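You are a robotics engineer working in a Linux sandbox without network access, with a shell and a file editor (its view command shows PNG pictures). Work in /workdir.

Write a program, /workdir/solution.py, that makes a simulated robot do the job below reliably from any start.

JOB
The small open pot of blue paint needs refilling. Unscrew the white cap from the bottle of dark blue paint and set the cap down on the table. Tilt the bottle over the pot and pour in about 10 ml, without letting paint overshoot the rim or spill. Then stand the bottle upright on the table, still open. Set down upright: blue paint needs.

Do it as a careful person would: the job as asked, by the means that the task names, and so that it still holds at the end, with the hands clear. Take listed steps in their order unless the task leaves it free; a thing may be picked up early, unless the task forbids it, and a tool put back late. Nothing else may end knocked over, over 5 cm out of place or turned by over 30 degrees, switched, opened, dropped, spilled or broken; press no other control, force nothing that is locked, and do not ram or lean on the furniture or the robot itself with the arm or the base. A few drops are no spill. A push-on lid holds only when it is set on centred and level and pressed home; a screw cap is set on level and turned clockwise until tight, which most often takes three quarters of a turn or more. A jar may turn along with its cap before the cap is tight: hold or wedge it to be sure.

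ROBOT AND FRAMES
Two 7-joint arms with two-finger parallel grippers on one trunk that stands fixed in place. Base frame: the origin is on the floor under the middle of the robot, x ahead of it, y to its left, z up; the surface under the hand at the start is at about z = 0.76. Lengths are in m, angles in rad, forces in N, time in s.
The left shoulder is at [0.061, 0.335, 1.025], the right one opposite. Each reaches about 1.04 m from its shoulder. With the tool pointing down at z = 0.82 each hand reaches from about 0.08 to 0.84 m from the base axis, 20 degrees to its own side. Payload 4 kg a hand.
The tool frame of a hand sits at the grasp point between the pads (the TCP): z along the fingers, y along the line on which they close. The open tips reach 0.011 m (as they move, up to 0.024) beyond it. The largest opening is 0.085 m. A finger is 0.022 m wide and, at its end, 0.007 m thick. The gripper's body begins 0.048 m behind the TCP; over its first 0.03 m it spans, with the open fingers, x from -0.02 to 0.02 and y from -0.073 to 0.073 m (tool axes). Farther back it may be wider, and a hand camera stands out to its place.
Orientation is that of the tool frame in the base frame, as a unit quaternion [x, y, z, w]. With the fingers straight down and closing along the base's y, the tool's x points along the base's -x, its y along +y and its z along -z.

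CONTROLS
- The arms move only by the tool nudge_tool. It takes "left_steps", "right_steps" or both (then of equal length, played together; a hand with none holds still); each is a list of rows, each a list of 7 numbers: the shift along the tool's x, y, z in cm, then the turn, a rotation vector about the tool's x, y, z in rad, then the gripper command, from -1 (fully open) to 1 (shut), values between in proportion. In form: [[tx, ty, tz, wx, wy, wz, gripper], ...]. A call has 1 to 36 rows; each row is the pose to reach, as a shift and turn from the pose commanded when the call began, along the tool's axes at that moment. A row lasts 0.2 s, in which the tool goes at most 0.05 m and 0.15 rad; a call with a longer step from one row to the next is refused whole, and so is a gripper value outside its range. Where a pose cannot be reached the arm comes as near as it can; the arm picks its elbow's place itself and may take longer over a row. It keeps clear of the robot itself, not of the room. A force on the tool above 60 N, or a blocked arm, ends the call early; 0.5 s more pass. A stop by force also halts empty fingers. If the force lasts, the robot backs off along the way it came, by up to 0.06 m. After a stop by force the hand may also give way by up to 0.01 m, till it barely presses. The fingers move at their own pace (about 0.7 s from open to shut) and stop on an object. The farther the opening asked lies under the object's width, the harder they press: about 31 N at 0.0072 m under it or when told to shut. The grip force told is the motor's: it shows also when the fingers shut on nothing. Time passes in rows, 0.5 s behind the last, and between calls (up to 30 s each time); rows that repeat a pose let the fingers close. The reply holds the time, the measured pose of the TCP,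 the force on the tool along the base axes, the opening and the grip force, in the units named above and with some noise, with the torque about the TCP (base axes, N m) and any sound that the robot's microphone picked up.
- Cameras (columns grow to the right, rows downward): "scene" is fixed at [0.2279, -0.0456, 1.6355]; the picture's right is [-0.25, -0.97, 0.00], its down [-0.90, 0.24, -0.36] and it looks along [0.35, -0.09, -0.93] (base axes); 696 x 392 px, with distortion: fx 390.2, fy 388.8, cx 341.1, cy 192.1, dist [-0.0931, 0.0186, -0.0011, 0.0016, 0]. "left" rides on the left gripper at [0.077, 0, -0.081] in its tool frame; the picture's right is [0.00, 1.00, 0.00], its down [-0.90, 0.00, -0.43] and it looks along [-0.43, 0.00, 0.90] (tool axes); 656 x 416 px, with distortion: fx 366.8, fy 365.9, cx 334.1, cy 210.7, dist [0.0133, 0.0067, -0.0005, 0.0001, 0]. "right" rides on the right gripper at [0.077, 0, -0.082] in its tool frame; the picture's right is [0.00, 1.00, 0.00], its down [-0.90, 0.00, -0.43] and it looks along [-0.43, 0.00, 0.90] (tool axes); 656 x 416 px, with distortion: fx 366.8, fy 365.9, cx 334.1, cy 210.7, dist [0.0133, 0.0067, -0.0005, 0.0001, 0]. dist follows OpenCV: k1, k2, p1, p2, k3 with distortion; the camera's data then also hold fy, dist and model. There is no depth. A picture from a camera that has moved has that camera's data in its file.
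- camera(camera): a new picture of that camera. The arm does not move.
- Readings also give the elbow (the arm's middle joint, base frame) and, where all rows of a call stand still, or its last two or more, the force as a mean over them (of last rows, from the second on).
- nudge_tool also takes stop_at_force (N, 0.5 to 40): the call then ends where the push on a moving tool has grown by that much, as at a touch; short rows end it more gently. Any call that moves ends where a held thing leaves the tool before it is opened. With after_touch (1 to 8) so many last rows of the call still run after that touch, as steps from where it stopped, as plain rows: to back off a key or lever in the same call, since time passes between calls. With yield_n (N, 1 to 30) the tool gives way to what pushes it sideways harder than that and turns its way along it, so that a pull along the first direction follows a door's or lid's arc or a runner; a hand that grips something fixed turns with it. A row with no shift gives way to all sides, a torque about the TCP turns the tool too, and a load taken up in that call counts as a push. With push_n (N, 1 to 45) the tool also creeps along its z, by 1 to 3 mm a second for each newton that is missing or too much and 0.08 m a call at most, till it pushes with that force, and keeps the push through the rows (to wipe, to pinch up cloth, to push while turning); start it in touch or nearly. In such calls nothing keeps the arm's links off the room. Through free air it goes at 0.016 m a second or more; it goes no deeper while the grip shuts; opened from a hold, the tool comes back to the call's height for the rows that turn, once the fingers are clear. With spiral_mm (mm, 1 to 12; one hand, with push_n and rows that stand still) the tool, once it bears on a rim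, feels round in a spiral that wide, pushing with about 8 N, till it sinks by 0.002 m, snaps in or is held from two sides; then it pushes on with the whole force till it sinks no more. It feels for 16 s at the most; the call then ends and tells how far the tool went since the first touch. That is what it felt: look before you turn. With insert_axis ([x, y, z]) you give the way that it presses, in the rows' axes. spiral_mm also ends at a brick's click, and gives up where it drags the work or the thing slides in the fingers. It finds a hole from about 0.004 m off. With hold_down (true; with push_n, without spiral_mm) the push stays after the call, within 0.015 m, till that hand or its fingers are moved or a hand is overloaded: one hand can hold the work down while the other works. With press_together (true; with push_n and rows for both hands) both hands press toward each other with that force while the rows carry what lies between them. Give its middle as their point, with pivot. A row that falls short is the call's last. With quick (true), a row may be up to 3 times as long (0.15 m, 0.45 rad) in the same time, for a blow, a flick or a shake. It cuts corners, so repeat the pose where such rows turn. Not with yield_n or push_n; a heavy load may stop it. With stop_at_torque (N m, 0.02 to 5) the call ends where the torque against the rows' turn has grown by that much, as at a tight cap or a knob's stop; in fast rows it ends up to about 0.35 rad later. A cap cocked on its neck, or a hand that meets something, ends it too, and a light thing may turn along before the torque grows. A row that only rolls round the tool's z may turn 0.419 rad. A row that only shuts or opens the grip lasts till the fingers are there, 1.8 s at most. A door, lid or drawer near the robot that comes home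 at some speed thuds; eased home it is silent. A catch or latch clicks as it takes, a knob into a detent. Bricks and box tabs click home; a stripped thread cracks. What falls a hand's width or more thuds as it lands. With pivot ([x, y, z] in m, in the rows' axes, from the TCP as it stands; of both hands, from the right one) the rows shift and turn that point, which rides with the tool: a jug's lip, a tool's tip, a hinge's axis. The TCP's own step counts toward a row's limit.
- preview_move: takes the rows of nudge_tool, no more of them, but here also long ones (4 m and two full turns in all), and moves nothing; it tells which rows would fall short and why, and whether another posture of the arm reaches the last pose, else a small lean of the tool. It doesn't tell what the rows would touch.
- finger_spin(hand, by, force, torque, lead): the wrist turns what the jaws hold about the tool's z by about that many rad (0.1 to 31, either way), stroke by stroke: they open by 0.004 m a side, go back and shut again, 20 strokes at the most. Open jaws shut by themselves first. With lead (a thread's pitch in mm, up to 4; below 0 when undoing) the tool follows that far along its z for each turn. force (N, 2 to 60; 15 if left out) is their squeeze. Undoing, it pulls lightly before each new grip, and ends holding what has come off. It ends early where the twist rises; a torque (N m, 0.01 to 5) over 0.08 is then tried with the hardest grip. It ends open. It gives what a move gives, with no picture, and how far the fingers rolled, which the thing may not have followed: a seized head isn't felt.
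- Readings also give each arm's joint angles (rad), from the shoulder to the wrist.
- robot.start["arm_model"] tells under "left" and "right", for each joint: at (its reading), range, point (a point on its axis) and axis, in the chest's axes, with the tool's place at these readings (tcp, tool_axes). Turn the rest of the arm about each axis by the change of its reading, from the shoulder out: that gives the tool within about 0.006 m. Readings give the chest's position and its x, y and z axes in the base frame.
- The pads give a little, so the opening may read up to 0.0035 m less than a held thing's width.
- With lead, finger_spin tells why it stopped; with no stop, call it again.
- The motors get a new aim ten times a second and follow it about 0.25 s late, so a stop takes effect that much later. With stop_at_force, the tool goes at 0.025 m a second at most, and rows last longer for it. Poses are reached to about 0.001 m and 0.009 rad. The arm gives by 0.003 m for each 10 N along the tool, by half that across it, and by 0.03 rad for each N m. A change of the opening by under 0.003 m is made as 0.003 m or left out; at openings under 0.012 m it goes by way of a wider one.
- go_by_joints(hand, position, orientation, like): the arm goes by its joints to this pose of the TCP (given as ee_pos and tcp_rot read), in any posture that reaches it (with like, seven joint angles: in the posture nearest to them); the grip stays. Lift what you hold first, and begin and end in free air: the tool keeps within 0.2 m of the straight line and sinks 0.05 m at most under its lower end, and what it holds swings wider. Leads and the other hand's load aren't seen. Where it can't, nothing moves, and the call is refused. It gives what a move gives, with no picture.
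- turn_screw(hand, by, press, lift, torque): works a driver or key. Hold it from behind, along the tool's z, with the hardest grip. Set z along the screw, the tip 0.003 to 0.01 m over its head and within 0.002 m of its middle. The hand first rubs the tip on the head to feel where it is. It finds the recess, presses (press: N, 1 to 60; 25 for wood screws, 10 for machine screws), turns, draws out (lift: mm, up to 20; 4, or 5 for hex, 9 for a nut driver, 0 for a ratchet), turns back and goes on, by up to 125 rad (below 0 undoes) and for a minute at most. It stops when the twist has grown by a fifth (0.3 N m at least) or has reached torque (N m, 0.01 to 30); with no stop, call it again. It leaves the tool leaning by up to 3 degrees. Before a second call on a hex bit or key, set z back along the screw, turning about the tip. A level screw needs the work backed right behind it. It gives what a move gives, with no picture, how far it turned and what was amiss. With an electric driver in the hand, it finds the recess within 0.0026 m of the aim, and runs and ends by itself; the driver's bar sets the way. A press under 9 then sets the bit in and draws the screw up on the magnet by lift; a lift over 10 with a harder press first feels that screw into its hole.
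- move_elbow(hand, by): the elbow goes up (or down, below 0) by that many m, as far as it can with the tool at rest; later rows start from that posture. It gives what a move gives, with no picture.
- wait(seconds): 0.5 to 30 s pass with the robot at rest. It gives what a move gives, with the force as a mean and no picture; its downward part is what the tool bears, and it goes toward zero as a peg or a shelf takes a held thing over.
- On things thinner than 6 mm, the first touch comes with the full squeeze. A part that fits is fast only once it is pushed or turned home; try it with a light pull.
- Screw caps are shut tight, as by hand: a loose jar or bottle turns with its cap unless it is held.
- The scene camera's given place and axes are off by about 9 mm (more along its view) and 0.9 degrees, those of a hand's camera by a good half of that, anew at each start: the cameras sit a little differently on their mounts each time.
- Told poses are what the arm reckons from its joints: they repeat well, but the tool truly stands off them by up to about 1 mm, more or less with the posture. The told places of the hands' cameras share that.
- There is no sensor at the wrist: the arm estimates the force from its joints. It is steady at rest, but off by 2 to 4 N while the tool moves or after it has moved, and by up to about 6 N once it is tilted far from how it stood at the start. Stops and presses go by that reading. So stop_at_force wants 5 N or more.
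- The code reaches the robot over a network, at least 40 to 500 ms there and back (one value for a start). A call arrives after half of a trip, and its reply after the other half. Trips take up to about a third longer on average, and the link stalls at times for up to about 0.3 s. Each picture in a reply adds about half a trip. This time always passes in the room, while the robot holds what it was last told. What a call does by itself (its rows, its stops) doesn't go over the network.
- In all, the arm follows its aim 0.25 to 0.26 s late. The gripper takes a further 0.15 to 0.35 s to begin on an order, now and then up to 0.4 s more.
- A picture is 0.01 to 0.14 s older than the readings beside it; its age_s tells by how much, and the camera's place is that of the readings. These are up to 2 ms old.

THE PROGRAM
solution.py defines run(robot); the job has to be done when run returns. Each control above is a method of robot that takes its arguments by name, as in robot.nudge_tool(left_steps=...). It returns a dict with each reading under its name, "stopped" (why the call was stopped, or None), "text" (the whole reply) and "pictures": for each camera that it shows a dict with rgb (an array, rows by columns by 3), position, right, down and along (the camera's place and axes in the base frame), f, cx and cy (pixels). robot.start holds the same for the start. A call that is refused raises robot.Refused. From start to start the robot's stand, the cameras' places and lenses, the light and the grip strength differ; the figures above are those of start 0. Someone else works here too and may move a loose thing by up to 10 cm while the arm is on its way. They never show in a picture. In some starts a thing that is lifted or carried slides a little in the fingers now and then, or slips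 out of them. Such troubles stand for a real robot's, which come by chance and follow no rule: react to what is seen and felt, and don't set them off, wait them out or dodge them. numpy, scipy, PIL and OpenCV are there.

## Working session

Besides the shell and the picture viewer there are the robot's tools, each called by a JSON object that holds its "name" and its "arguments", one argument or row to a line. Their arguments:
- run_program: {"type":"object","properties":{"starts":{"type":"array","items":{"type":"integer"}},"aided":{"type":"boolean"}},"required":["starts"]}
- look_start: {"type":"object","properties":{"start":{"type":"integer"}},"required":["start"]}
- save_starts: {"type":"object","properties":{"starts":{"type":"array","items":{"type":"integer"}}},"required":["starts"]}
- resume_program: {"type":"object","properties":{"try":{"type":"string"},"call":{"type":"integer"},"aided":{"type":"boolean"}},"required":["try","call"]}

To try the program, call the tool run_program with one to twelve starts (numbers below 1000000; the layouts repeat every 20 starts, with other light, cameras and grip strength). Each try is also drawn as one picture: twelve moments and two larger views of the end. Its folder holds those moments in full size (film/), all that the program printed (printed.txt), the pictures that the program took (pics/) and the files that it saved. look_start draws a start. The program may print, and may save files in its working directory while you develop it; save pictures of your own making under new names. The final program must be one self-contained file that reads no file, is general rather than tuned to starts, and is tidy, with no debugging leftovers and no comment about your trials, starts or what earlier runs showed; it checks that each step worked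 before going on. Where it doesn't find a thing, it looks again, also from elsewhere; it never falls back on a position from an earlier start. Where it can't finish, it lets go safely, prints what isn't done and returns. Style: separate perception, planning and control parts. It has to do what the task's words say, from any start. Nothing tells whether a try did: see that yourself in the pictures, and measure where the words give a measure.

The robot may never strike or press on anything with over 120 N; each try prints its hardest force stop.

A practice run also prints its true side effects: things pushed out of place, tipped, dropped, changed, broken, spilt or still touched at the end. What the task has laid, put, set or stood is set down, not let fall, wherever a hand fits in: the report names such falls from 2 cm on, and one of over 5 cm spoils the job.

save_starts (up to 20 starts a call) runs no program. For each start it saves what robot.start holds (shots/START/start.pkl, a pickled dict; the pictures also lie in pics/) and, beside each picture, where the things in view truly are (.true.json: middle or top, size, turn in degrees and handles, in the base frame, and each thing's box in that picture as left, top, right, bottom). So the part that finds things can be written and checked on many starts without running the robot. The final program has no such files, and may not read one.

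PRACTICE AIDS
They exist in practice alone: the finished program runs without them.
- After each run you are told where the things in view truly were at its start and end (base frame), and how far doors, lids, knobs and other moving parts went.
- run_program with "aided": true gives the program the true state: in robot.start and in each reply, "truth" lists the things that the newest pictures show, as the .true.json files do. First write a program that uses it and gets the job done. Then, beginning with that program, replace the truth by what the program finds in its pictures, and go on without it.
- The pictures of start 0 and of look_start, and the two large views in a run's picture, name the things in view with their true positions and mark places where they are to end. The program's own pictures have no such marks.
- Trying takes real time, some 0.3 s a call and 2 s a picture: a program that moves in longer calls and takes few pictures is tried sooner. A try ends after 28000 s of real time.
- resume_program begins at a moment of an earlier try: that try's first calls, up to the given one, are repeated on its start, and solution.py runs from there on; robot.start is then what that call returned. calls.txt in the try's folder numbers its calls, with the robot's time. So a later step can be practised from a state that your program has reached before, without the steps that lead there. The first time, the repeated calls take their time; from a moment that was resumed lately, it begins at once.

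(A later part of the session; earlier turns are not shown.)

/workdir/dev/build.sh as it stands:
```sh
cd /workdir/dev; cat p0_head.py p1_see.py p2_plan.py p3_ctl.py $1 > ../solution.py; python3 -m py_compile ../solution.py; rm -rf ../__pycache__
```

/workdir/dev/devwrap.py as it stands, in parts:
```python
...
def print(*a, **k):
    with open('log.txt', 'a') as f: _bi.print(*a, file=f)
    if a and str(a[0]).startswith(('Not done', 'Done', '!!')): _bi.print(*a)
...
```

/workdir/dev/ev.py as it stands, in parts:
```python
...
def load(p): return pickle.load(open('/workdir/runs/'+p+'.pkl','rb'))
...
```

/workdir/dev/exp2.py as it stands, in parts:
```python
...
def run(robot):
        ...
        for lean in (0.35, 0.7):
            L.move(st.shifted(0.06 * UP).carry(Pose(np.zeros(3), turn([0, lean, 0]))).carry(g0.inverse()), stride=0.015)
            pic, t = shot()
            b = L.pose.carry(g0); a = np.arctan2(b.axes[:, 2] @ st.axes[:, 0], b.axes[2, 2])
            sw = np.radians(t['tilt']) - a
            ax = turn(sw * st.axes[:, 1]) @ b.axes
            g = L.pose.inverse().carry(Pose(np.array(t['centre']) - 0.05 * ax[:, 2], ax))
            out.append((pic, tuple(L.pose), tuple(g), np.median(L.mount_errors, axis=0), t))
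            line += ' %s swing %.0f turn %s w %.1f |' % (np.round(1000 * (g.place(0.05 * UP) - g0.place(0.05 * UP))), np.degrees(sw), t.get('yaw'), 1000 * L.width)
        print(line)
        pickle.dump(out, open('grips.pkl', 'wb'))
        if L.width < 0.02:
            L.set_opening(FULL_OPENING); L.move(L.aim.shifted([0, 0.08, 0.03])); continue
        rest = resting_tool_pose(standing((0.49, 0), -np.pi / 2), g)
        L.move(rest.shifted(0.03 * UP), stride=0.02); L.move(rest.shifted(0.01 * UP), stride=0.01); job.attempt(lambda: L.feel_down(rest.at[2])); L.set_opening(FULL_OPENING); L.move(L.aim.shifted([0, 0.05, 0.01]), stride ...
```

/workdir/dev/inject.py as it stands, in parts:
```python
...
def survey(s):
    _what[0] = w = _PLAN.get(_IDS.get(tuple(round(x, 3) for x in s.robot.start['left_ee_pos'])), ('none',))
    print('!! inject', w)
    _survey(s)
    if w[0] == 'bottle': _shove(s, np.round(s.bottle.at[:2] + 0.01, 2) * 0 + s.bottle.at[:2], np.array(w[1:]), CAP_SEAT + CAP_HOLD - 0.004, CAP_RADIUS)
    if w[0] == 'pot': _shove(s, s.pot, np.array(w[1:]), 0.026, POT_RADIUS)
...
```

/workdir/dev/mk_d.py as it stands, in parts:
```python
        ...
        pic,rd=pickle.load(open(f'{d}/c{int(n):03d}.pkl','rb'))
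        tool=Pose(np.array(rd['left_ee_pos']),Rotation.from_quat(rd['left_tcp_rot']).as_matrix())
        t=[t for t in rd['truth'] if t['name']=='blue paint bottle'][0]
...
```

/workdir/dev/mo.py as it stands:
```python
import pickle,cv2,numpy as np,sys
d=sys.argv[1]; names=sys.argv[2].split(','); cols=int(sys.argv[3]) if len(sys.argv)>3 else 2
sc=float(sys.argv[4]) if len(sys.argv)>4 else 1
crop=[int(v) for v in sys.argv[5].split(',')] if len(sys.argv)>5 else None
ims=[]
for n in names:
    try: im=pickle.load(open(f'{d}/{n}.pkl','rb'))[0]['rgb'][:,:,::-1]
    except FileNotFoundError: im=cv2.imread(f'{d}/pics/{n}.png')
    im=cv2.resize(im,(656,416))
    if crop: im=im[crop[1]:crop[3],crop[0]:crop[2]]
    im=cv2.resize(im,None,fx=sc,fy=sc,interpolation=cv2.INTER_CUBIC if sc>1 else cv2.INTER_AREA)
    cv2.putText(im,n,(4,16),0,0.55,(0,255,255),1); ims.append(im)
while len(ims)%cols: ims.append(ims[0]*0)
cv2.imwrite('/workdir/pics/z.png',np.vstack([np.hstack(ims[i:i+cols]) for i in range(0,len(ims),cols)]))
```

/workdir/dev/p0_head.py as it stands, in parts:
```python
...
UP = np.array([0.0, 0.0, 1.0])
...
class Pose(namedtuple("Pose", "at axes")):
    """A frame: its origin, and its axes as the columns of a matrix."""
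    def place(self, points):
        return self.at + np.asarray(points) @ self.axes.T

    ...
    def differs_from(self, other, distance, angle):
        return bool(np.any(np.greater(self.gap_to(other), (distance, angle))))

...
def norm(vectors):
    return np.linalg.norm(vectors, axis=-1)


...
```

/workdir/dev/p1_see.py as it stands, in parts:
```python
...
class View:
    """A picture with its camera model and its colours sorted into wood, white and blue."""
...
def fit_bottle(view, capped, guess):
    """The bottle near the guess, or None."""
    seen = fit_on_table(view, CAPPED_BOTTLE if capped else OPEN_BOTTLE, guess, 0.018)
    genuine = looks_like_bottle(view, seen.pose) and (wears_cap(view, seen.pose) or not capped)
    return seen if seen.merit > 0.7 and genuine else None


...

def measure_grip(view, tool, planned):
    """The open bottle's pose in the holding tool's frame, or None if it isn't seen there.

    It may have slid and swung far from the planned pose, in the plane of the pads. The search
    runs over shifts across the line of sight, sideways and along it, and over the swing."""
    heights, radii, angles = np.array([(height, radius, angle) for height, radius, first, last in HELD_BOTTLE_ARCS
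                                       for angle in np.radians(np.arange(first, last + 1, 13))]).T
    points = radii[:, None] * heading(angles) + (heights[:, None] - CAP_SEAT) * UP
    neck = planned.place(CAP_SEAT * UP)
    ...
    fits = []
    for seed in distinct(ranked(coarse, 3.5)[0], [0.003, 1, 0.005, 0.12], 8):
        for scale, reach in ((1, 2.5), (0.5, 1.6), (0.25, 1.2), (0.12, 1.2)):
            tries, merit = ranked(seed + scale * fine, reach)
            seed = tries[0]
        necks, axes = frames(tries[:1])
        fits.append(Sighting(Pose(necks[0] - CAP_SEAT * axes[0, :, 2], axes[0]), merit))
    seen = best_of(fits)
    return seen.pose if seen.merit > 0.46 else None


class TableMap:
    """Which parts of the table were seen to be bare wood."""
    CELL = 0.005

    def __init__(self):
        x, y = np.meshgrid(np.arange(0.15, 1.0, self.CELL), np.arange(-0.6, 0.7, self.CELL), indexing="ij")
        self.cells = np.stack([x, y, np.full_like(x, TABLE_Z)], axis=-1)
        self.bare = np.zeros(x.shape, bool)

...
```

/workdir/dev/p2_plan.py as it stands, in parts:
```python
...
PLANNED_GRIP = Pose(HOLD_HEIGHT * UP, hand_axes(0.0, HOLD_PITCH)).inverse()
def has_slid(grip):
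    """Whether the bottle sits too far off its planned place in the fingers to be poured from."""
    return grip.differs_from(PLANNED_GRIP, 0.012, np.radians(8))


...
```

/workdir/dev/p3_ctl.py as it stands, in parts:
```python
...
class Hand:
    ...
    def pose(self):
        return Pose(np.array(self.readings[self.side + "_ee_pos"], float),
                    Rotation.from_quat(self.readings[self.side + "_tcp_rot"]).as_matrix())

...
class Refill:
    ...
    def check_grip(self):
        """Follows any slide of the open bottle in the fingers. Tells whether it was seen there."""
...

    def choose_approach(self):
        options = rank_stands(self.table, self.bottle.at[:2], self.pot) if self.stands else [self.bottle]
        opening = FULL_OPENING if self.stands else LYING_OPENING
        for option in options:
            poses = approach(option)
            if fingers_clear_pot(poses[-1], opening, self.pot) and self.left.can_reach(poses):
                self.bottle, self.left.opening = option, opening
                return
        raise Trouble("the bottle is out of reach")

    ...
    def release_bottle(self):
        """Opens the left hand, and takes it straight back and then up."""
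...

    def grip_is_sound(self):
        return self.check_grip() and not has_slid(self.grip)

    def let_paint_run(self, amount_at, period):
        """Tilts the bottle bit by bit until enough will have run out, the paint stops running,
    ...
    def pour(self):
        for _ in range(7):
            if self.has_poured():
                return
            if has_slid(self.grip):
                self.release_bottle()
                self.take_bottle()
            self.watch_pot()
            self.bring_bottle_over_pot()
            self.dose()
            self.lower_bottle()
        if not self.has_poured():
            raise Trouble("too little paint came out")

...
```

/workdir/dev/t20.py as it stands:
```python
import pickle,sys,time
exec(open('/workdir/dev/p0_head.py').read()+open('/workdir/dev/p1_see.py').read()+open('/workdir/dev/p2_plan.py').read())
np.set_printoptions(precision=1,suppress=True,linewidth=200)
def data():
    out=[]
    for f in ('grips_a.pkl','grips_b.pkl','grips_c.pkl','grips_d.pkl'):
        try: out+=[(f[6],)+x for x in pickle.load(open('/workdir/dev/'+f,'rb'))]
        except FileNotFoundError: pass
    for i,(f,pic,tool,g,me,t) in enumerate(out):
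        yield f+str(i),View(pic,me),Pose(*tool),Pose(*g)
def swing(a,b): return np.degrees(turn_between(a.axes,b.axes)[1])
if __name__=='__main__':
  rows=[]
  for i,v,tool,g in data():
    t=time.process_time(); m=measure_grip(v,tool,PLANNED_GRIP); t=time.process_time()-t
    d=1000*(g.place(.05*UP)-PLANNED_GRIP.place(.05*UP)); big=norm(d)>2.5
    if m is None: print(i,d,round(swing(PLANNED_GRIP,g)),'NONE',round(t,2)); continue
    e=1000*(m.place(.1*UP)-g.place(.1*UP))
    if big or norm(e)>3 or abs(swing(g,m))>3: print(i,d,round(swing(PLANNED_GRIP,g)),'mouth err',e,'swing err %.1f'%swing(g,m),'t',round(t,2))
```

```bash
cd /workdir/dev; cat > t27.py <<'EOF'
exec(open('t20.py').read().split("if __name__")[0].replace("return seen.pose if seen.merit > 0.46 else None","return seen"))
src=open('p1_see.py').read(); exec(src[src.index('def measure_grip'):src.index('class TableMap')].replace("return seen.pose if seen.merit > 0.46 else None","return seen"))
from scipy.spatial.transform import Rotation as R
for n in (44,55,61,85,89):
    try: pic,rd=pickle.load(open('../runs/020_start19/c%03d.pkl'%n,'rb'))
    except FileNotFoundError: continue
    tool=Pose(np.array(rd['left_ee_pos']),R.from_quat(rd['left_tcp_rot']).as_matrix())
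    m=measure_grip(View(pic),tool,PLANNED_GRIP); print(n,m.merit,m.pose.at*1000,swing(PLANNED_GRIP,m.pose))
ms=[]
for i,v,tool,g in data():
    m=measure_grip(v,tool,PLANNED_GRIP); d=1000*(g.place(.05*UP)-PLANNED_GRIP.place(.05*UP))
    ms.append(m.merit)
    if m.merit<0.53 or norm(d)>8: print(i,d,round(swing(PLANNED_GRIP,g)),'merit %.2f'%m.merit, 'swing %.0f'%swing(PLANNED_GRIP,m.pose))
print(np.percentile(ms,[0,5,25,50,75,100])*100)
EOF
timeout 500 python3 t27.py | tail -70; cd ../runs; python3 ../dev/mo.py 020_start19 c044,c055,c061,c085 2 1
```

```text
44 0.4962092 [-41.1  -1.2  62.1] 46.329367314278365
55 0.5621327 [-39.2  -1.   57.6] 44.83394746898691
61 0.54914385 [-40.   -1.   55.8] 43.54479242994257
a6 [-11.7  -0.3   2.2] 0 merit 0.71 swing 0
a7 [-12.2   0.1   2.3] 0 merit 0.71 swing 0
a10 [-56.6  -2.2  14.9] 12 merit 0.51 swing 42
a11 [-57.5   2.4  40.5] 40 merit 0.36 swing 41
b12 [-24.1  -0.2   4.7] 0 merit 0.75 swing 1
b15 [-12.1   0.   16.1] 20 merit 0.74 swing 19
b16 [-16.4  -0.2   1.2] -10 merit 0.75 swing -11
b17 [-26.9   0.4   7.6] -13 merit 0.75 swing -14
b19 [-6.8  0.1 -6. ] 4 merit 0.72 swing 4
b20 [-7.7 -0.2  9.6] 35 merit 0.69 swing 35
b21 [-28.9  -0.4   6.9] 10 merit 0.78 swing 10
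b26 [-8.5  0.7  4.9] 6 merit 0.71 swing 6
b27 [-7.6  0.6  5.7] 6 merit 0.71 swing 7
b32 [-12.9   0.2   4. ] 9 merit 0.73 swing 9
b33 [-12.6   0.2   4.1] 9 merit 0.72 swing 9
b40 [-16.8  -0.3   3.6] 17 merit 0.76 swing 17
b41 [-16.2  -0.2   3.4] 17 merit 0.74 swing 17
b54 [-17.7   0.    3. ] 15 merit 0.75 swing 15
b55 [-17.1   0.2   3.4] 15 merit 0.72 swing 15
b66 [-11.4   0.3   1.1] 18 merit 0.75 swing 19
b67 [-12.7   0.1  -0.7] 22 merit 0.76 swing 22
c110 [-29.8   0.8   7.9] 0 merit 0.75 swing -1
c111 [-29.5   0.8   7.2] 0 merit 0.71 swing 1
c112 [-28.8   1.1   7. ] 0 merit 0.68 swing 0
c113 [-28.3  -0.1   7.4] 0 merit 0.69 swing 1
c114 [-30.4   1.3   7.4] 0 merit 0.76 swing 1
[36.1 57.4 62.3 68.9 70.9 78.5][ WARN:0@0.018] global loadsave.cpp:275 findDecoder imread_('020_start19/pics/c085.png'): can't open/read file: check file path/integrity
Traceback (most recent call last):
  File "/workdir/runs/../dev/mo.py", line 9, in <module>
    im=cv2.resize(im,(656,416))
cv2.error: OpenCV(4.12.0) /io/opencv/modules/imgproc/src/resize.cpp:4208: error: (-215:Assertion failed) !ssize.empty() in function 'resize'
```

View /workdir/pics/z.png

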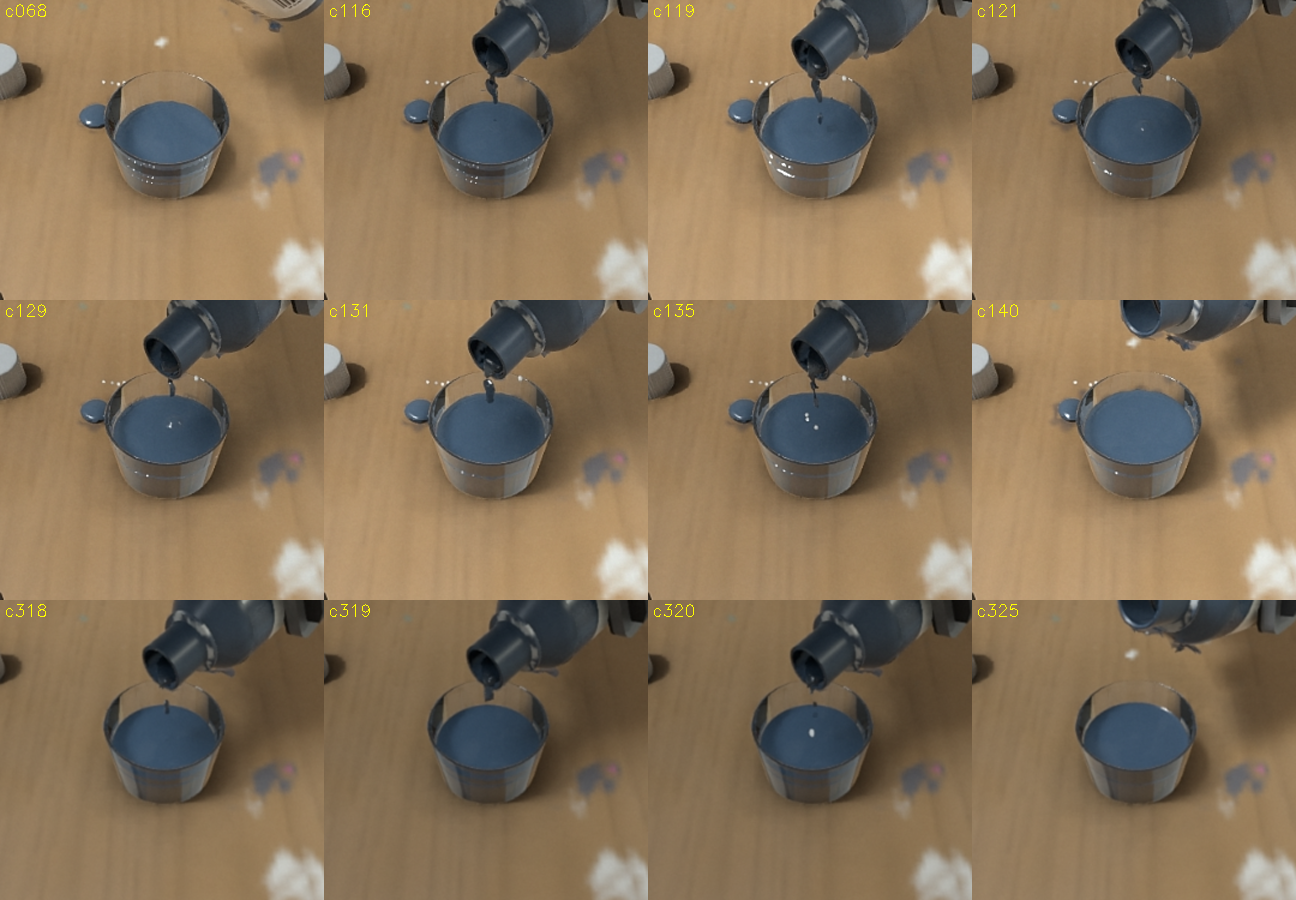

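```bash
cd /workdir/runs; python3 ../dev/mo.py 020_start19 c044,c055 2 1
```

```text
(no output)
```

View /workdir/pics/z.png

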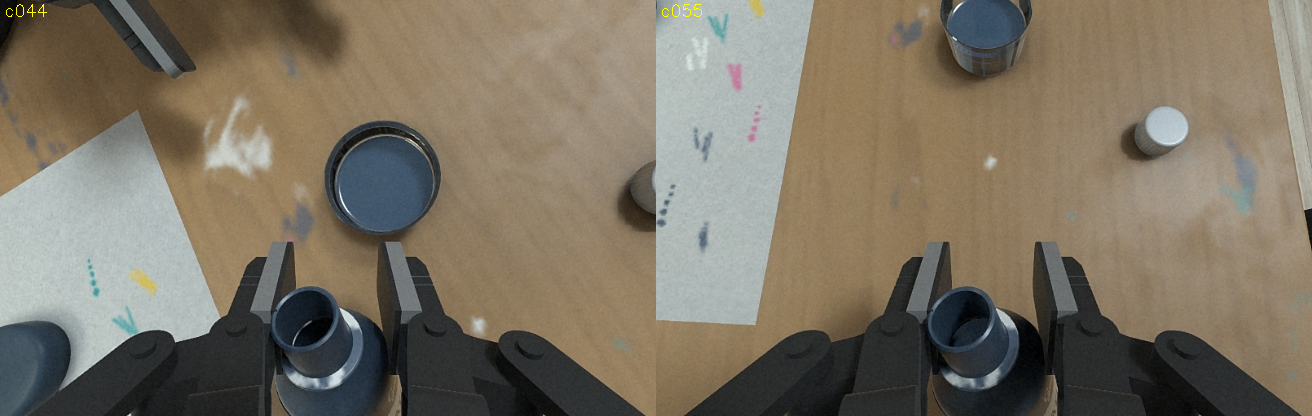

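```bash
cd /workdir/dev; python3 - <<'EOF'
p=open('p1_see.py').read()
old='''    return seen.pose if seen.merit > 0.46 else None
'''
new='''    far_off = seen.pose.differs_from(planned, 0.012, np.radians(12))
    return seen.pose if seen.merit > (0.62 if far_off else 0.44) else None
'''
assert old in p; p=p.replace(old,new)
open('p1_see.py','w').write(p)
p=open('p3_ctl.py').read()
old='''            if has_slid(self.grip):
                self.release_bottle()
'''
new='''            if not self.grip_is_sound():
                self.release_bottle()
'''
assert old in p; p=p.replace(old,new)
old='''    def grip_is_sound(self):
        return self.check_grip() and not has_slid(self.grip)

'''
p=p.replace(old,'')
p=p.replace("    def choose_approach(self):", old+"    def choose_approach(self):")
open('p3_ctl.py','w').write(p)
EOF
sh build.sh devwrap.py
```

```text
(no output)
```

{"name": "run_program", "arguments": {
  "starts": [24,25,26,27,28,29,30,31,32,33,34,35]
}}

```text
start 24: the program ran to its end; ended at 169 s after 126 calls; force stops 0; side effects: none; picture: runs/021_start24/film.png
truly, at the start (base frame, m): blue paint bottle middle [0.59, 0.05, 0.81], turned -90.0 degrees; blue paint pot middle [0.59, -0.1, 0.774], turned -90.0 degrees; craft table top [0.82, -0.1, 0.76], turned -90.0 degrees; paint bottle cap middle [0.59, 0.05, 0.856], turned -90.0 degrees; small mixing cup middle [0.745, 0.245, 0.78], turned -90.0 degrees; bare oval cement stone middle [0.75, 0.36, 0.769], turned -102.0 degrees; left table drawer middle [0.619, 0.28, 0.659], slid to 0.0 (shut 0.0, open 0.32); wooden stirring stick middle [0.803, 0.32, 0.761], turned -94.0 degrees; pink pot lid middle [0.85, 0.235, 0.784], turned -90.0 degrees; rough round cement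 cast middle [0.755, 0.46, 0.77], turned -60.0 degrees; pink paint pot middle [0.85, 0.235, 0.773], turned -90.0 degrees
truly, at the end (base frame, m): blue paint bottle middle [0.591, 0.05, 0.81], turned -90.0 degrees; blue paint pot middle [0.59, -0.1, 0.774], turned -90.0 degrees; craft table top [0.82, -0.1, 0.76], turned -90.0 degrees; paint bottle cap middle [0.516, -0.055, 0.767], turned -90.0 degrees; small mixing cup middle [0.745, 0.245, 0.78], turned -90.0 degrees; slate blue oval stone middle [0.828, -0.12, 0.77], turned -87.0 degrees; turntable plate middle [0.78, -0.37, 0.788], turned to -0.0 degrees (shut 0.0, open 360.0); bare oval cement stone middle [0.75, 0.36, 0.769], turned -102.0 degrees; painting turntable middle [0.78, -0.37, 0.77], turned -90.0 degrees; pink pot lid middle [0.85, 0.235, 0.784], turned -90.0 degrees; wooden stirring stick middle [0.803, 0.32, 0.761], turned -94.0 degrees; cotton swab middle [0.841, -0.285, 0.762], turned -100.0 degrees; pink paint pot middle [0.85, 0.235, 0.773], turned -90.0 degrees; paper towel middle [0.838, -0.088, 0.76], its own corners [[0.707, 0.061, 0.76], [0.689, -0.219, 0.76], [0.969, -0.237, 0.76], [0.987, 0.043, 0.76]], 100% lying open; cotton swab middle [0.863, -0.285, 0.762], turned -93.0 degrees; paint bottle cap middle [0.915, 0.125, 0.856], turned -78.0 degrees
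truly, parts that move: left table drawer slides from 0 (shut) to 320 (open) mm: 0 at the start, 0 to 0 on the way, 0 at the end; turntable plate turns from 0 (shut) to 360 (open) degrees: -0 at the start, -0 to -0 on the way, -0 at the end
!! dose 10.74
Done: 10.7 ml poured.

start 25: the program ran to its end; ended at 150 s after 165 calls; force stops 0; side effects: none; picture: runs/021_start25/film.png
truly, at the start (base frame, m): blue paint bottle middle [0.54, 0.05, 0.81], turned -90.0 degrees; blue paint pot middle [0.54, -0.1, 0.774], turned -90.0 degrees; craft table top [0.77, -0.1, 0.76], turned -90.0 degrees; paint bottle cap middle [0.54, 0.05, 0.856], turned -90.0 degrees; small mixing cup middle [0.695, 0.245, 0.78], turned -90.0 degrees
truly, at the end (base frame, m): blue paint bottle middle [0.539, 0.049, 0.81], turned -90.0 degrees; blue paint pot middle [0.54, -0.1, 0.774], turned -90.0 degrees; craft table top [0.77, -0.1, 0.76], turned -90.0 degrees; small mixing cup middle [0.695, 0.245, 0.78], turned -90.0 degrees; paint bottle cap middle [0.446, -0.04, 0.767], turned -90.0 degrees; turntable plate middle [0.73, -0.37, 0.788], turned to -0.0 degrees (shut 0.0, open 360.0); slate blue oval stone middle [0.778, -0.12, 0.77], turned -87.0 degrees; bare oval cement stone middle [0.7, 0.36, 0.769], turned -102.0 degrees; painting turntable middle [0.73, -0.37, 0.77], turned -90.0 degrees; pink pot lid middle [0.8, 0.235, 0.784], turned -90.0 degrees; cotton swab middle [0.791, -0.285, 0.762], turned -100.0 degrees; wooden stirring stick middle [0.753, 0.32, 0.761], turned -94.0 degrees; pink paint pot middle [0.8, 0.235, 0.773], turned -90.0 degrees; paper towel middle [0.788, -0.088, 0.76], its own corners [[0.657, 0.061, 0.76], [0.639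, -0.219, 0.76], [0.919, -0.237, 0.76], [0.937, 0.043, 0.76]], 100% lying open; cotton swab middle [0.813, -0.285, 0.762], turned -93.0 degrees; paint bottle cap middle [0.865, 0.125, 0.856], turned -78.0 degrees
truly, parts that move: turntable plate turns from 0 (shut) to 360 (open) degrees: -0 at the start, -0 to -0 on the way, -0 at the end
!! dose 9.74
Done: 9.7 ml poured.

start 26: the program ran to its end; ended at 160 s after 150 calls; force stops 0; side effects: none; picture: runs/021_start26/film.png
truly, at the start (base frame, m): blue paint bottle middle [0.49, 0.0, 0.81], turned -90.0 degrees; blue paint pot middle [0.49, -0.15, 0.774], turned -90.0 degrees; craft table top [0.72, -0.15, 0.76], turned -90.0 degrees; paint bottle cap middle [0.49, 0.0, 0.856], turned -90.0 degrees; small mixing cup middle [0.645, 0.195, 0.78], turned -90.0 degrees; bare oval cement stone middle [0.65, 0.31, 0.769], turned -102.0 degrees
truly, at the end (base frame, m): blue paint bottle middle [0.49, 0.0, 0.81], turned -90.0 degrees; blue paint pot middle [0.49, -0.15, 0.774], turned -90.0 degrees; craft table top [0.72, -0.15, 0.76], turned -90.0 degrees; paint bottle cap middle [0.416, -0.105, 0.767], turned -90.0 degrees; small mixing cup middle [0.645, 0.195, 0.78], turned -90.0 degrees; slate blue oval stone middle [0.728, -0.17, 0.77], turned -87.0 degrees; turntable plate middle [0.68, -0.42, 0.788], turned to -0.0 degrees (shut 0.0, open 360.0); pink pot lid middle [0.75, 0.185, 0.784], turned -90.0 degrees; painting turntable middle [0.68, -0.42, 0.77], turned -90.0 degrees; wooden stirring stick middle [0.703, 0.27, 0.761], turned -94.0 degrees; pink paint pot middle [0.75, 0.185, 0.773], turned -90.0 degrees; cotton swab middle [0.741, -0.335, 0.762],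 turned -100.0 degrees; paper towel middle [0.738, -0.138, 0.76], its own corners [[0.607, 0.01, 0.76], [0.589, -0.269, 0.76], [0.869, -0.287, 0.76], [0.887, -0.007, 0.76]], 100% lying open; paint bottle cap middle [0.815, 0.075, 0.856], turned -78.0 degrees; cotton swab middle [0.763, -0.335, 0.762], turned -93.0 degrees; cotton swab middle [0.785, -0.335, 0.762], turned -86.0 degrees
truly, parts that move: turntable plate turns from 0 (shut) to 360 (open) degrees: -0 at the start, -0 to -0 on the way, -0 at the end
!! dose 10.38
Done: 10.4 ml poured.

start 27: the program ran to its end; ended at 203 s after 127 calls; force stops 0; side effects: none; picture: runs/021_start27/film.png
truly, at the start (base frame, m): blue paint bottle middle [0.59, 0.05, 0.81], turned -90.0 degrees; blue paint pot middle [0.59, -0.1, 0.774], turned -90.0 degrees; craft table top [0.82, -0.1, 0.76], turned -90.0 degrees; paint bottle cap middle [0.59, 0.05, 0.856], turned -90.0 degrees; small mixing cup middle [0.745, 0.245, 0.78], turned -90.0 degrees; bare oval cement stone middle [0.75, 0.36, 0.769], turned -102.0 degrees; turntable plate middle [0.78, -0.37, 0.788], turned to -0.0 degrees (shut 0.0, open 360.0); painting turntable middle [0.78, -0.37, 0.77], turned -90.0 degrees; wooden stirring stick middle [0.803, 0.32, 0.761], turned -94.0 degrees; slate blue oval stone middle [0.828, -0.12, 0.77], turned -87.0 degrees; pink pot lid middle [0.85, 0.235, 0.784], turned -90.0 degrees; rough round cement cast middle [0.755, 0.46, 0.77], turned -60.0 degrees; pink paint pot middle [0.85, 0.235, 0.773], turned -90.0 degrees; cotton swab middle [0.841, -0.285, 0.762], turned -100.0 degrees; paper towel middle [0.838, -0.088, 0.76], its own corners [[0.707, 0.06, 0.76], [0.689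, -0.219, 0.76], [0.969, -0.237, 0.76], [0.987, 0.043, 0.76]], 100% lying open; teal pot lid middle [0.865, 0.31, 0.784], turned -90.0 degrees
truly, at the end (base frame, m): blue paint bottle middle [0.591, 0.051, 0.81], turned -80.0 degrees; blue paint pot middle [0.59, -0.1, 0.774], turned -90.0 degrees; craft table top [0.82, -0.1, 0.76], turned -90.0 degrees; paint bottle cap middle [0.516, -0.055, 0.767], turned -89.0 degrees; small mixing cup middle [0.745, 0.245, 0.78], turned -90.0 degrees; turntable plate middle [0.78, -0.37, 0.788], turned to -0.0 degrees (shut 0.0, open 360.0); slate blue oval stone middle [0.828, -0.12, 0.77], turned -87.0 degrees; bare oval cement stone middle [0.75, 0.36, 0.769], turned -102.0 degrees; painting turntable middle [0.78, -0.37, 0.77], turned -90.0 degrees; pink pot lid middle [0.85, 0.235, 0.784], turned -90.0 degrees; cotton swab middle [0.841, -0.285, 0.762], turned -100.0 degrees; wooden stirring stick middle [0.803, 0.32, 0.761], turned -94.0 degrees; pink paint pot middle [0.85, 0.235, 0.773], turned -90.0 degrees; paper towel middle [0.838, -0.088, 0.76], its own corners [[0.707, 0.06, 0.76], [0.689, -0.219, 0.76], [0.969, -0.237, 0.76], [0.987, 0.043, 0.76]], 100% lying open; cotton swab middle [0.863, -0.285, 0.762], turned -93.0 degrees; paint bottle cap middle [0.915, 0.125, 0.856], turned -78.0 degrees
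truly, parts that move: turntable plate turns from 0 (shut) to 360 (open) degrees: -0 at the start, -0 to -0 on the way, -0 at the end
!! dose 10.25
Done: 10.2 ml poured.

start 28: the program ran to its end; ended at 143 s after 171 calls; force stops 0; side effects: none; picture: runs/021_start28/film.png
truly, at the start (base frame, m): blue paint bottle middle [0.54, 0.05, 0.81], turned -90.0 degrees; blue paint pot middle [0.54, -0.1, 0.774], turned -90.0 degrees; craft table top [0.77, -0.1, 0.76], turned -90.0 degrees; paint bottle cap middle [0.54, 0.05, 0.856], turned -90.0 degrees; turntable plate middle [0.73, -0.37, 0.788], turned to -0.0 degrees (shut 0.0, open 360.0); painting turntable middle [0.73, -0.37, 0.77], turned -90.0 degrees; small mixing cup middle [0.695, 0.245, 0.78], turned -90.0 degrees; slate blue oval stone middle [0.778, -0.12, 0.77], turned -87.0 degrees; cotton swab middle [0.791, -0.285, 0.762], turned -100.0 degrees; cotton swab middle [0.813, -0.285, 0.762], turned -93.0 degrees; paper towel middle [0.788, -0.088, 0.76], its own corners [[0.657, 0.06, 0.76], [0.639, -0.219, 0.76], [0.919, -0.237, 0.76], [0.937, 0.043, 0.76]], 100% lying open; bare oval cement stone middle [0.7, 0.36, 0.769], turned -102.0 degrees
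truly, at the end (base frame, m): blue paint bottle middle [0.54, 0.05, 0.81], turned -95.0 degrees; blue paint pot middle [0.54, -0.1, 0.774], turned -90.0 degrees; craft table top [0.77, -0.1, 0.76], turned -90.0 degrees; small mixing cup middle [0.695, 0.245, 0.78], turned -90.0 degrees; paint bottle cap middle [0.446, -0.039, 0.767], turned -90.0 degrees; turntable plate middle [0.73, -0.37, 0.788], turned to -0.0 degrees (shut 0.0, open 360.0); slate blue oval stone middle [0.778, -0.12, 0.77], turned -87.0 degrees; bare oval cement stone middle [0.7, 0.36, 0.769], turned -102.0 degrees; pink pot lid middle [0.8, 0.235, 0.784], turned -90.0 degrees; painting turntable middle [0.73, -0.37, 0.77], turned -90.0 degrees; wooden stirring stick middle [0.753, 0.32, 0.761], turned -94.0 degrees; pink paint pot middle [0.8, 0.235, 0.773], turned -90.0 degrees; cotton swab middle [0.791, -0.285, 0.762], turned -100.0 degrees; paper towel middle [0.788, -0.088, 0.76], its own corners [[0.657, 0.06, 0.76], [0.639, -0.219, 0.76], [0.919, -0.237, 0.76], [0.937, 0.043, 0.76]], 100% lying open; paint bottle cap middle [0.865, 0.125, 0.856], turned -78.0 degrees; cotton swab middle [0.813, -0.285, 0.762], turned -93.0 degrees
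truly, parts that move: turntable plate turns from 0 (shut) to 360 (open) degrees: -0 at the start, -0 to -0 on the way, -0 at the end; left table drawer slides from 0 (shut) to 320 (open) mm: 0 at the start, 0 to 0 on the way, 0 at the end
!! dose 10.01
Done: 10.0 ml poured.

start 29: the program ran to its end; ended at 179 s after 131 calls; force stops 0; side effects: none; picture: runs/021_start29/film.png
truly, at the start (base frame, m): blue paint bottle middle [0.49, 0.0, 0.81], turned -90.0 degrees; blue paint pot middle [0.49, -0.15, 0.774], turned -90.0 degrees; craft table top [0.72, -0.15, 0.76], turned -90.0 degrees; paint bottle cap middle [0.49, 0.0, 0.856], turned -90.0 degrees; small mixing cup middle [0.645, 0.195, 0.78], turned -90.0 degrees; turntable plate middle [0.68, -0.42, 0.788], turned to -0.0 degrees (shut 0.0, open 360.0); slate blue oval stone middle [0.728, -0.17, 0.77], turned -87.0 degrees; painting turntable middle [0.68, -0.42, 0.77], turned -90.0 degrees; cotton swab middle [0.741, -0.335, 0.762], turned -100.0 degrees; paper towel middle [0.738, -0.138, 0.76], its own corners [[0.607, 0.01, 0.76], [0.589, -0.269, 0.76], [0.869, -0.287, 0.76], [0.887, -0.007, 0.76]], 100% lying open; bare oval cement stone middle [0.65, 0.31, 0.769], turned -102.0 degrees; cotton swab middle [0.763, -0.335, 0.762], turned -93.0 degrees; pink pot lid middle [0.75, 0.185, 0.784], turned -90.0 degrees; paint bottle cap middle [0.815, 0.075, 0.856], turned -78.0 degrees; wooden stirring stick middle [0.703, 0.27, 0.761], turned -94.0 degrees; pink and white dotting tool middle [0.803, -0.206, 0.766], turned 4.0 degrees
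truly, at the end (base frame, m): blue paint bottle middle [0.489, 0.0, 0.81], turned -90.0 degrees; blue paint pot middle [0.49, -0.15, 0.774], turned -90.0 degrees; craft table top [0.72, -0.15, 0.76], turned -90.0 degrees; small mixing cup middle [0.645, 0.195, 0.78], turned -90.0 degrees; paint bottle cap middle [0.394, -0.09, 0.767], turned -106.0 degrees; turntable plate middle [0.68, -0.42, 0.788], turned to -0.0 degrees (shut 0.0, open 360.0); slate blue oval stone middle [0.728, -0.17, 0.77], turned -87.0 degrees; painting turntable middle [0.68, -0.42, 0.77], turned -90.0 degrees; bare oval cement stone middle [0.65, 0.31, 0.769], turned -102.0 degrees; pink pot lid middle [0.75, 0.185, 0.784], turned -90.0 degrees; cotton swab middle [0.741, -0.335, 0.762], turned -100.0 degrees; wooden stirring stick middle [0.703, 0.27, 0.761], turned -94.0 degrees; pink paint pot middle [0.75, 0.185, 0.773], turned -90.0 degrees; paper towel middle [0.738, -0.138, 0.76], its own corners [[0.607, 0.01, 0.76], [0.589, -0.269, 0.76], [0.869, -0.287, 0.76], [0.887, -0.007, 0.76]], 100% lying open; cotton swab middle [0.763, -0.335, 0.762], turned -93.0 degrees; paint bottle cap middle [0.815, 0.075, 0.856], turned -78.0 degrees
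truly, parts that move: turntable plate turns from 0 (shut) to 360 (open) degrees: -0 at the start, -0 to -0 on the way, -0 at the end
!! dose 10.10
Done: 10.1 ml poured.

start 30: the program ran to its end; ended at 146 s after 154 calls; force stops 0; side effects: none; picture: runs/021_start30/film.png
truly, at the start (base frame, m): blue paint bottle middle [0.59, 0.05, 0.81], turned -90.0 degrees; blue paint pot middle [0.59, -0.1, 0.774], turned -90.0 degrees; craft table top [0.82, -0.1, 0.76], turned -90.0 degrees; paint bottle cap middle [0.59, 0.05, 0.856], turned -90.0 degrees; small mixing cup middle [0.745, 0.245, 0.78], turned -90.0 degrees
truly, at the end (base frame, m): blue paint bottle middle [0.589, 0.05, 0.81], turned -99.0 degrees; blue paint pot middle [0.59, -0.1, 0.774], turned -90.0 degrees; craft table top [0.82, -0.1, 0.76], turned -90.0 degrees; paint bottle cap middle [0.5, -0.044, 0.767], turned -90.0 degrees; small mixing cup middle [0.745, 0.245, 0.78], turned -90.0 degrees; turntable plate middle [0.78, -0.37, 0.788], turned to -0.0 degrees (shut 0.0, open 360.0); slate blue oval stone middle [0.828, -0.12, 0.77], turned -87.0 degrees; painting turntable middle [0.78, -0.37, 0.77], turned -90.0 degrees; cotton swab middle [0.841, -0.285, 0.762], turned -100.0 degrees; bare oval cement stone middle [0.75, 0.36, 0.769], turned -102.0 degrees; paper towel middle [0.838, -0.088, 0.76], its own corners [[0.707, 0.061, 0.76], [0.689, -0.219, 0.76], [0.969, -0.237, 0.76], [0.987, 0.043, 0.76]], 100% lying open; pink pot lid middle [0.85, 0.235, 0.784], turned -90.0 degrees; cotton swab middle [0.863, -0.285, 0.762], turned -93.0 degrees; wooden stirring stick middle [0.803, 0.32, 0.761], turned -94.0 degrees; pink paint pot middle [0.85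, 0.235, 0.773], turned -90.0 degrees; cotton swab middle [0.885, -0.285, 0.762], turned -86.0 degrees
truly, parts that move: left table drawer slides from 0 (shut) to 320 (open) mm: 0 at the start, 0 to 0 on the way, 0 at the end; turntable plate turns from 0 (shut) to 360 (open) degrees: -0 at the start, -0 to -0 on the way, -0 at the end
!! dose 10.44
Done: 10.4 ml poured.

start 31: the program ran to its end; ended at 139 s after 191 calls; force stops 0; side effects: none; picture: runs/021_start31/film.png
truly, at the start (base frame, m): blue paint bottle middle [0.54, 0.05, 0.81], turned -90.0 degrees; blue paint pot middle [0.54, -0.1, 0.774], turned -90.0 degrees; craft table top [0.77, -0.1, 0.76], turned -90.0 degrees; paint bottle cap middle [0.54, 0.05, 0.856], turned -90.0 degrees; turntable plate middle [0.73, -0.37, 0.788], turned to -0.0 degrees (shut 0.0, open 360.0); painting turntable middle [0.73, -0.37, 0.77], turned -90.0 degrees; slate blue oval stone middle [0.778, -0.12, 0.77], turned -87.0 degrees; cotton swab middle [0.791, -0.285, 0.762], turned -100.0 degrees; small mixing cup middle [0.695, 0.245, 0.78], turned -90.0 degrees; paper towel middle [0.788, -0.088, 0.76], its own corners [[0.657, 0.06, 0.76], [0.639, -0.219, 0.76], [0.919, -0.237, 0.76], [0.937, 0.043, 0.76]], 100% lying open; cotton swab middle [0.813, -0.285, 0.762], turned -93.0 degrees; cotton swab middle [0.835, -0.285, 0.762], turned -86.0 degrees
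truly, at the end (base frame, m): blue paint bottle middle [0.541, 0.051, 0.81], turned -76.0 degrees; blue paint pot middle [0.54, -0.1, 0.774], turned -90.0 degrees; craft table top [0.77, -0.1, 0.76], turned -90.0 degrees; paint bottle cap middle [0.451, -0.045, 0.767], turned -82.0 degrees; small mixing cup middle [0.695, 0.245, 0.78], turned -90.0 degrees; slate blue oval stone middle [0.778, -0.12, 0.77], turned -87.0 degrees; turntable plate middle [0.73, -0.37, 0.788], turned to -0.0 degrees (shut 0.0, open 360.0); bare oval cement stone middle [0.7, 0.36, 0.769], turned -102.0 degrees; pink pot lid middle [0.8, 0.235, 0.784], turned -90.0 degrees; painting turntable middle [0.73, -0.37, 0.77], turned -90.0 degrees; wooden stirring stick middle [0.753, 0.32, 0.761], turned -94.0 degrees; pink paint pot middle [0.8, 0.235, 0.773], turned -90.0 degrees; cotton swab middle [0.791, -0.285, 0.762], turned -100.0 degrees; paper towel middle [0.788, -0.088, 0.76], its own corners [[0.657, 0.06, 0.76], [0.639, -0.219, 0.76], [0.919, -0.237, 0.76], [0.937, 0.043, 0.76]], 100% lying open; paint bottle cap middle [0.865, 0.125, 0.856], turned -78.0 degrees; cotton swab middle [0.813, -0.285, 0.762], turned -93.0 degrees
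truly, parts that move: turntable plate turns from 0 (shut) to 360 (open) degrees: -0 at the start, -0 to -0 on the way, -0 at the end
!! dose 10.06
Done: 10.1 ml poured.

start 32: the program ran to its end; ended at 146 s after 188 calls; force stops 0; side effects: none; picture: runs/021_start32/film.png
truly, at the start (base frame, m): blue paint bottle middle [0.59, 0.05, 0.81], turned -90.0 degrees; blue paint pot middle [0.59, -0.1, 0.774], turned -90.0 degrees; craft table top [0.82, -0.1, 0.76], turned -90.0 degrees; paint bottle cap middle [0.59, 0.05, 0.856], turned -90.0 degrees; small mixing cup middle [0.745, 0.245, 0.78], turned -90.0 degrees
truly, at the end (base frame, m): blue paint bottle middle [0.59, 0.05, 0.81], turned -80.0 degrees; blue paint pot middle [0.59, -0.1, 0.774], turned -90.0 degrees; craft table top [0.82, -0.1, 0.76], turned -90.0 degrees; paint bottle cap middle [0.496, -0.04, 0.767], turned -90.0 degrees; small mixing cup middle [0.745, 0.245, 0.78], turned -90.0 degrees; turntable plate middle [0.78, -0.37, 0.788], turned to -0.0 degrees (shut 0.0, open 360.0); slate blue oval stone middle [0.828, -0.12, 0.77], turned -87.0 degrees; painting turntable middle [0.78, -0.37, 0.77], turned -90.0 degrees; bare oval cement stone middle [0.75, 0.36, 0.769], turned -102.0 degrees; cotton swab middle [0.841, -0.285, 0.762], turned -100.0 degrees; paper towel middle [0.838, -0.088, 0.76], its own corners [[0.707, 0.06, 0.76], [0.689, -0.219, 0.76], [0.969, -0.237, 0.76], [0.987, 0.043, 0.76]], 100% lying open; pink pot lid middle [0.85, 0.235, 0.784], turned -90.0 degrees; wooden stirring stick middle [0.803, 0.32, 0.761], turned -94.0 degrees; cotton swab middle [0.863, -0.285, 0.762], turned -93.0 degrees; pink paint pot middle [0.85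, 0.235, 0.773], turned -90.0 degrees; cotton swab middle [0.885, -0.285, 0.762], turned -86.0 degrees
truly, parts that move: left table drawer slides from 0 (shut) to 320 (open) mm: 0 at the start, 0 to 0 on the way, 0 at the end; turntable plate turns from 0 (shut) to 360 (open) degrees: -0 at the start, -0 to -0 on the way, -0 at the end
!! dose 9.89
Done: 9.9 ml poured.

start 33: the program ran to its end; ended at 158 s after 142 calls; force stops 0; side effects: none; picture: runs/021_start33/film.png
truly, at the start (base frame, m): blue paint bottle middle [0.54, 0.05, 0.81], turned -90.0 degrees; blue paint pot middle [0.54, -0.1, 0.774], turned -90.0 degrees; craft table top [0.77, -0.1, 0.76], turned -90.0 degrees; paint bottle cap middle [0.54, 0.05, 0.856], turned -90.0 degrees; small mixing cup middle [0.695, 0.245, 0.78], turned -90.0 degrees; bare oval cement stone middle [0.7, 0.36, 0.769], turned -102.0 degrees; turntable plate middle [0.73, -0.37, 0.788], turned to -0.0 degrees (shut 0.0, open 360.0); pink pot lid middle [0.8, 0.235, 0.784], turned -90.0 degrees; wooden stirring stick middle [0.753, 0.32, 0.761], turned -94.0 degrees; painting turntable middle [0.73, -0.37, 0.77], turned -90.0 degrees; pink paint pot middle [0.8, 0.235, 0.773], turned -90.0 degrees; paint bottle cap middle [0.865, 0.125, 0.856], turned -78.0 degrees; teal pot lid middle [0.815, 0.31, 0.784], turned -90.0 degrees; rough round cement cast middle [0.705, 0.46, 0.77], turned -60.0 degrees; teal paint pot middle [0.815, 0.31, 0.773], turned -90.0 degrees; cotton swab middle [0.791, -0.285, 0.762], turned -100.0 degrees
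truly, at the end (base frame, m): blue paint bottle middle [0.541, 0.051, 0.81], turned -75.0 degrees; blue paint pot middle [0.54, -0.1, 0.774], turned -90.0 degrees; craft table top [0.77, -0.1, 0.76], turned -90.0 degrees; paint bottle cap middle [0.466, -0.055, 0.767], turned -90.0 degrees; small mixing cup middle [0.695, 0.245, 0.78], turned -90.0 degrees; slate blue oval stone middle [0.778, -0.12, 0.77], turned -87.0 degrees; turntable plate middle [0.73, -0.37, 0.788], turned to -0.0 degrees (shut 0.0, open 360.0); bare oval cement stone middle [0.7, 0.36, 0.769], turned -102.0 degrees; painting turntable middle [0.73, -0.37, 0.77], turned -90.0 degrees; pink pot lid middle [0.8, 0.235, 0.784], turned -90.0 degrees; cotton swab middle [0.791, -0.285, 0.762], turned -100.0 degrees; wooden stirring stick middle [0.753, 0.32, 0.761], turned -94.0 degrees; pink paint pot middle [0.8, 0.235, 0.773], turned -90.0 degrees; paper towel middle [0.788, -0.088, 0.76], its own corners [[0.657, 0.06, 0.76], [0.639, -0.219, 0.76], [0.919, -0.237, 0.76], [0.937, 0.043, 0.76]], 100% lying open; cotton swab middle [0.813, -0.285, 0.762], turned -93.0 degrees; paint bottle cap middle [0.865, 0.125, 0.856], turned -78.0 degrees
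truly, parts that move: turntable plate turns from 0 (shut) to 360 (open) degrees: -0 at the start, -0 to -0 on the way, -0 at the end
!! dose 10.13
Done: 10.1 ml poured.

start 34: the program ran to its end; ended at 141 s after 148 calls; force stops 0; side effects: none; picture: runs/021_start34/film.png
truly, at the start (base frame, m): blue paint bottle middle [0.54, 0.05, 0.81], turned -90.0 degrees; blue paint pot middle [0.54, -0.1, 0.774], turned -90.0 degrees; craft table top [0.77, -0.1, 0.76], turned -90.0 degrees; paint bottle cap middle [0.54, 0.05, 0.856], turned -90.0 degrees; small mixing cup middle [0.695, 0.245, 0.78], turned -90.0 degrees; turntable plate middle [0.73, -0.37, 0.788], turned to -0.0 degrees (shut 0.0, open 360.0); bare oval cement stone middle [0.7, 0.36, 0.769], turned -102.0 degrees; pink pot lid middle [0.8, 0.235, 0.784], turned -90.0 degrees; paint bottle cap middle [0.865, 0.125, 0.856], turned -78.0 degrees; pink paint pot middle [0.8, 0.235, 0.773], turned -90.0 degrees; painting turntable middle [0.73, -0.37, 0.77], turned -90.0 degrees; wooden stirring stick middle [0.753, 0.32, 0.761], turned -94.0 degrees; slate blue oval stone middle [0.778, -0.12, 0.77], turned -87.0 degrees; cotton swab middle [0.791, -0.285, 0.762], turned -100.0 degrees; white paint bottle middle [0.865, 0.125, 0.81], turned -78.0 degrees; teal pot lid middle [0.815, 0.31, 0.784], turned -90.0 degrees
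truly, at the end (base frame, m): blue paint bottle middle [0.54, 0.05, 0.81], turned -77.0 degrees; blue paint pot middle [0.54, -0.1, 0.774], turned -90.0 degrees; craft table top [0.77, -0.1, 0.76], turned -90.0 degrees; paint bottle cap middle [0.45, -0.045, 0.767], turned -89.0 degrees; small mixing cup middle [0.695, 0.245, 0.78], turned -90.0 degrees; slate blue oval stone middle [0.778, -0.12, 0.77], turned -87.0 degrees; turntable plate middle [0.73, -0.37, 0.788], turned to -0.0 degrees (shut 0.0, open 360.0); bare oval cement stone middle [0.7, 0.36, 0.769], turned -102.0 degrees; painting turntable middle [0.73, -0.37, 0.77], turned -90.0 degrees; pink pot lid middle [0.8, 0.235, 0.784], turned -90.0 degrees; wooden stirring stick middle [0.753, 0.32, 0.761], turned -94.0 degrees; cotton swab middle [0.791, -0.285, 0.762], turned -100.0 degrees; paper towel middle [0.788, -0.088, 0.76], its own corners [[0.657, 0.06, 0.76], [0.639, -0.219, 0.76], [0.919, -0.237, 0.76], [0.937, 0.043, 0.76]], 100% lying open; pink paint pot middle [0.8, 0.235, 0.773], turned -90.0 degrees; cotton swab middle [0.813, -0.285, 0.762], turned -93.0 degrees; paint bottle cap middle [0.865, 0.125, 0.856], turned -78.0 degrees
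truly, parts that move: turntable plate turns from 0 (shut) to 360 (open) degrees: -0 at the start, -0 to -0 on the way, -0 at the end
!! dose 10.48
Done: 10.5 ml poured.

start 35: the program ran to its end; ended at 171 s after 137 calls; force stops 0; side effects: none; picture: runs/021_start35/film.png
truly, at the start (base frame, m): blue paint bottle middle [0.54, 0.05, 0.81], turned -90.0 degrees; blue paint pot middle [0.54, -0.1, 0.774], turned -90.0 degrees; craft table top [0.77, -0.1, 0.76], turned -90.0 degrees; paint bottle cap middle [0.54, 0.05, 0.856], turned -90.0 degrees; turntable plate middle [0.73, -0.37, 0.788], turned to -0.0 degrees (shut 0.0, open 360.0); painting turntable middle [0.73, -0.37, 0.77], turned -90.0 degrees; small mixing cup middle [0.695, 0.245, 0.78], turned -90.0 degrees; cotton swab middle [0.791, -0.285, 0.762], turned -100.0 degrees; slate blue oval stone middle [0.778, -0.12, 0.77], turned -87.0 degrees
truly, at the end (base frame, m): blue paint bottle middle [0.539, 0.05, 0.81], turned -95.0 degrees; blue paint pot middle [0.54, -0.1, 0.774], turned -90.0 degrees; craft table top [0.77, -0.1, 0.76], turned -90.0 degrees; small mixing cup middle [0.695, 0.245, 0.78], turned -90.0 degrees; paint bottle cap middle [0.445, -0.04, 0.767], turned -90.0 degrees; turntable plate middle [0.73, -0.37, 0.788], turned to -0.0 degrees (shut 0.0, open 360.0); slate blue oval stone middle [0.778, -0.12, 0.77], turned -87.0 degrees; bare oval cement stone middle [0.7, 0.36, 0.769], turned -102.0 degrees; painting turntable middle [0.73, -0.37, 0.77], turned -90.0 degrees; pink pot lid middle [0.8, 0.235, 0.784], turned -90.0 degrees; cotton swab middle [0.791, -0.285, 0.762], turned -100.0 degrees; wooden stirring stick middle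 [0.753, 0.32, 0.761], turned -94.0 degrees; pink paint pot middle [0.8, 0.235, 0.773], turned -90.0 degrees; paper towel middle [0.788, -0.088, 0.76], its own corners [[0.657, 0.06, 0.76], [0.639, -0.219, 0.76], [0.919, -0.237, 0.76], [0.937, 0.043, 0.76]], 100% lying open; cotton swab middle [0.813, -0.285, 0.762], turned -93.0 degrees; paint bottle cap middle [0.865, 0.125, 0.856], turned -78.0 degrees
truly, parts that move: turntable plate turns from 0 (shut) to 360 (open) degrees: -0 at the start, -0 to -0 on the way, -0 at the end
!! dose 9.95
Done: 10.0 ml poured.
```

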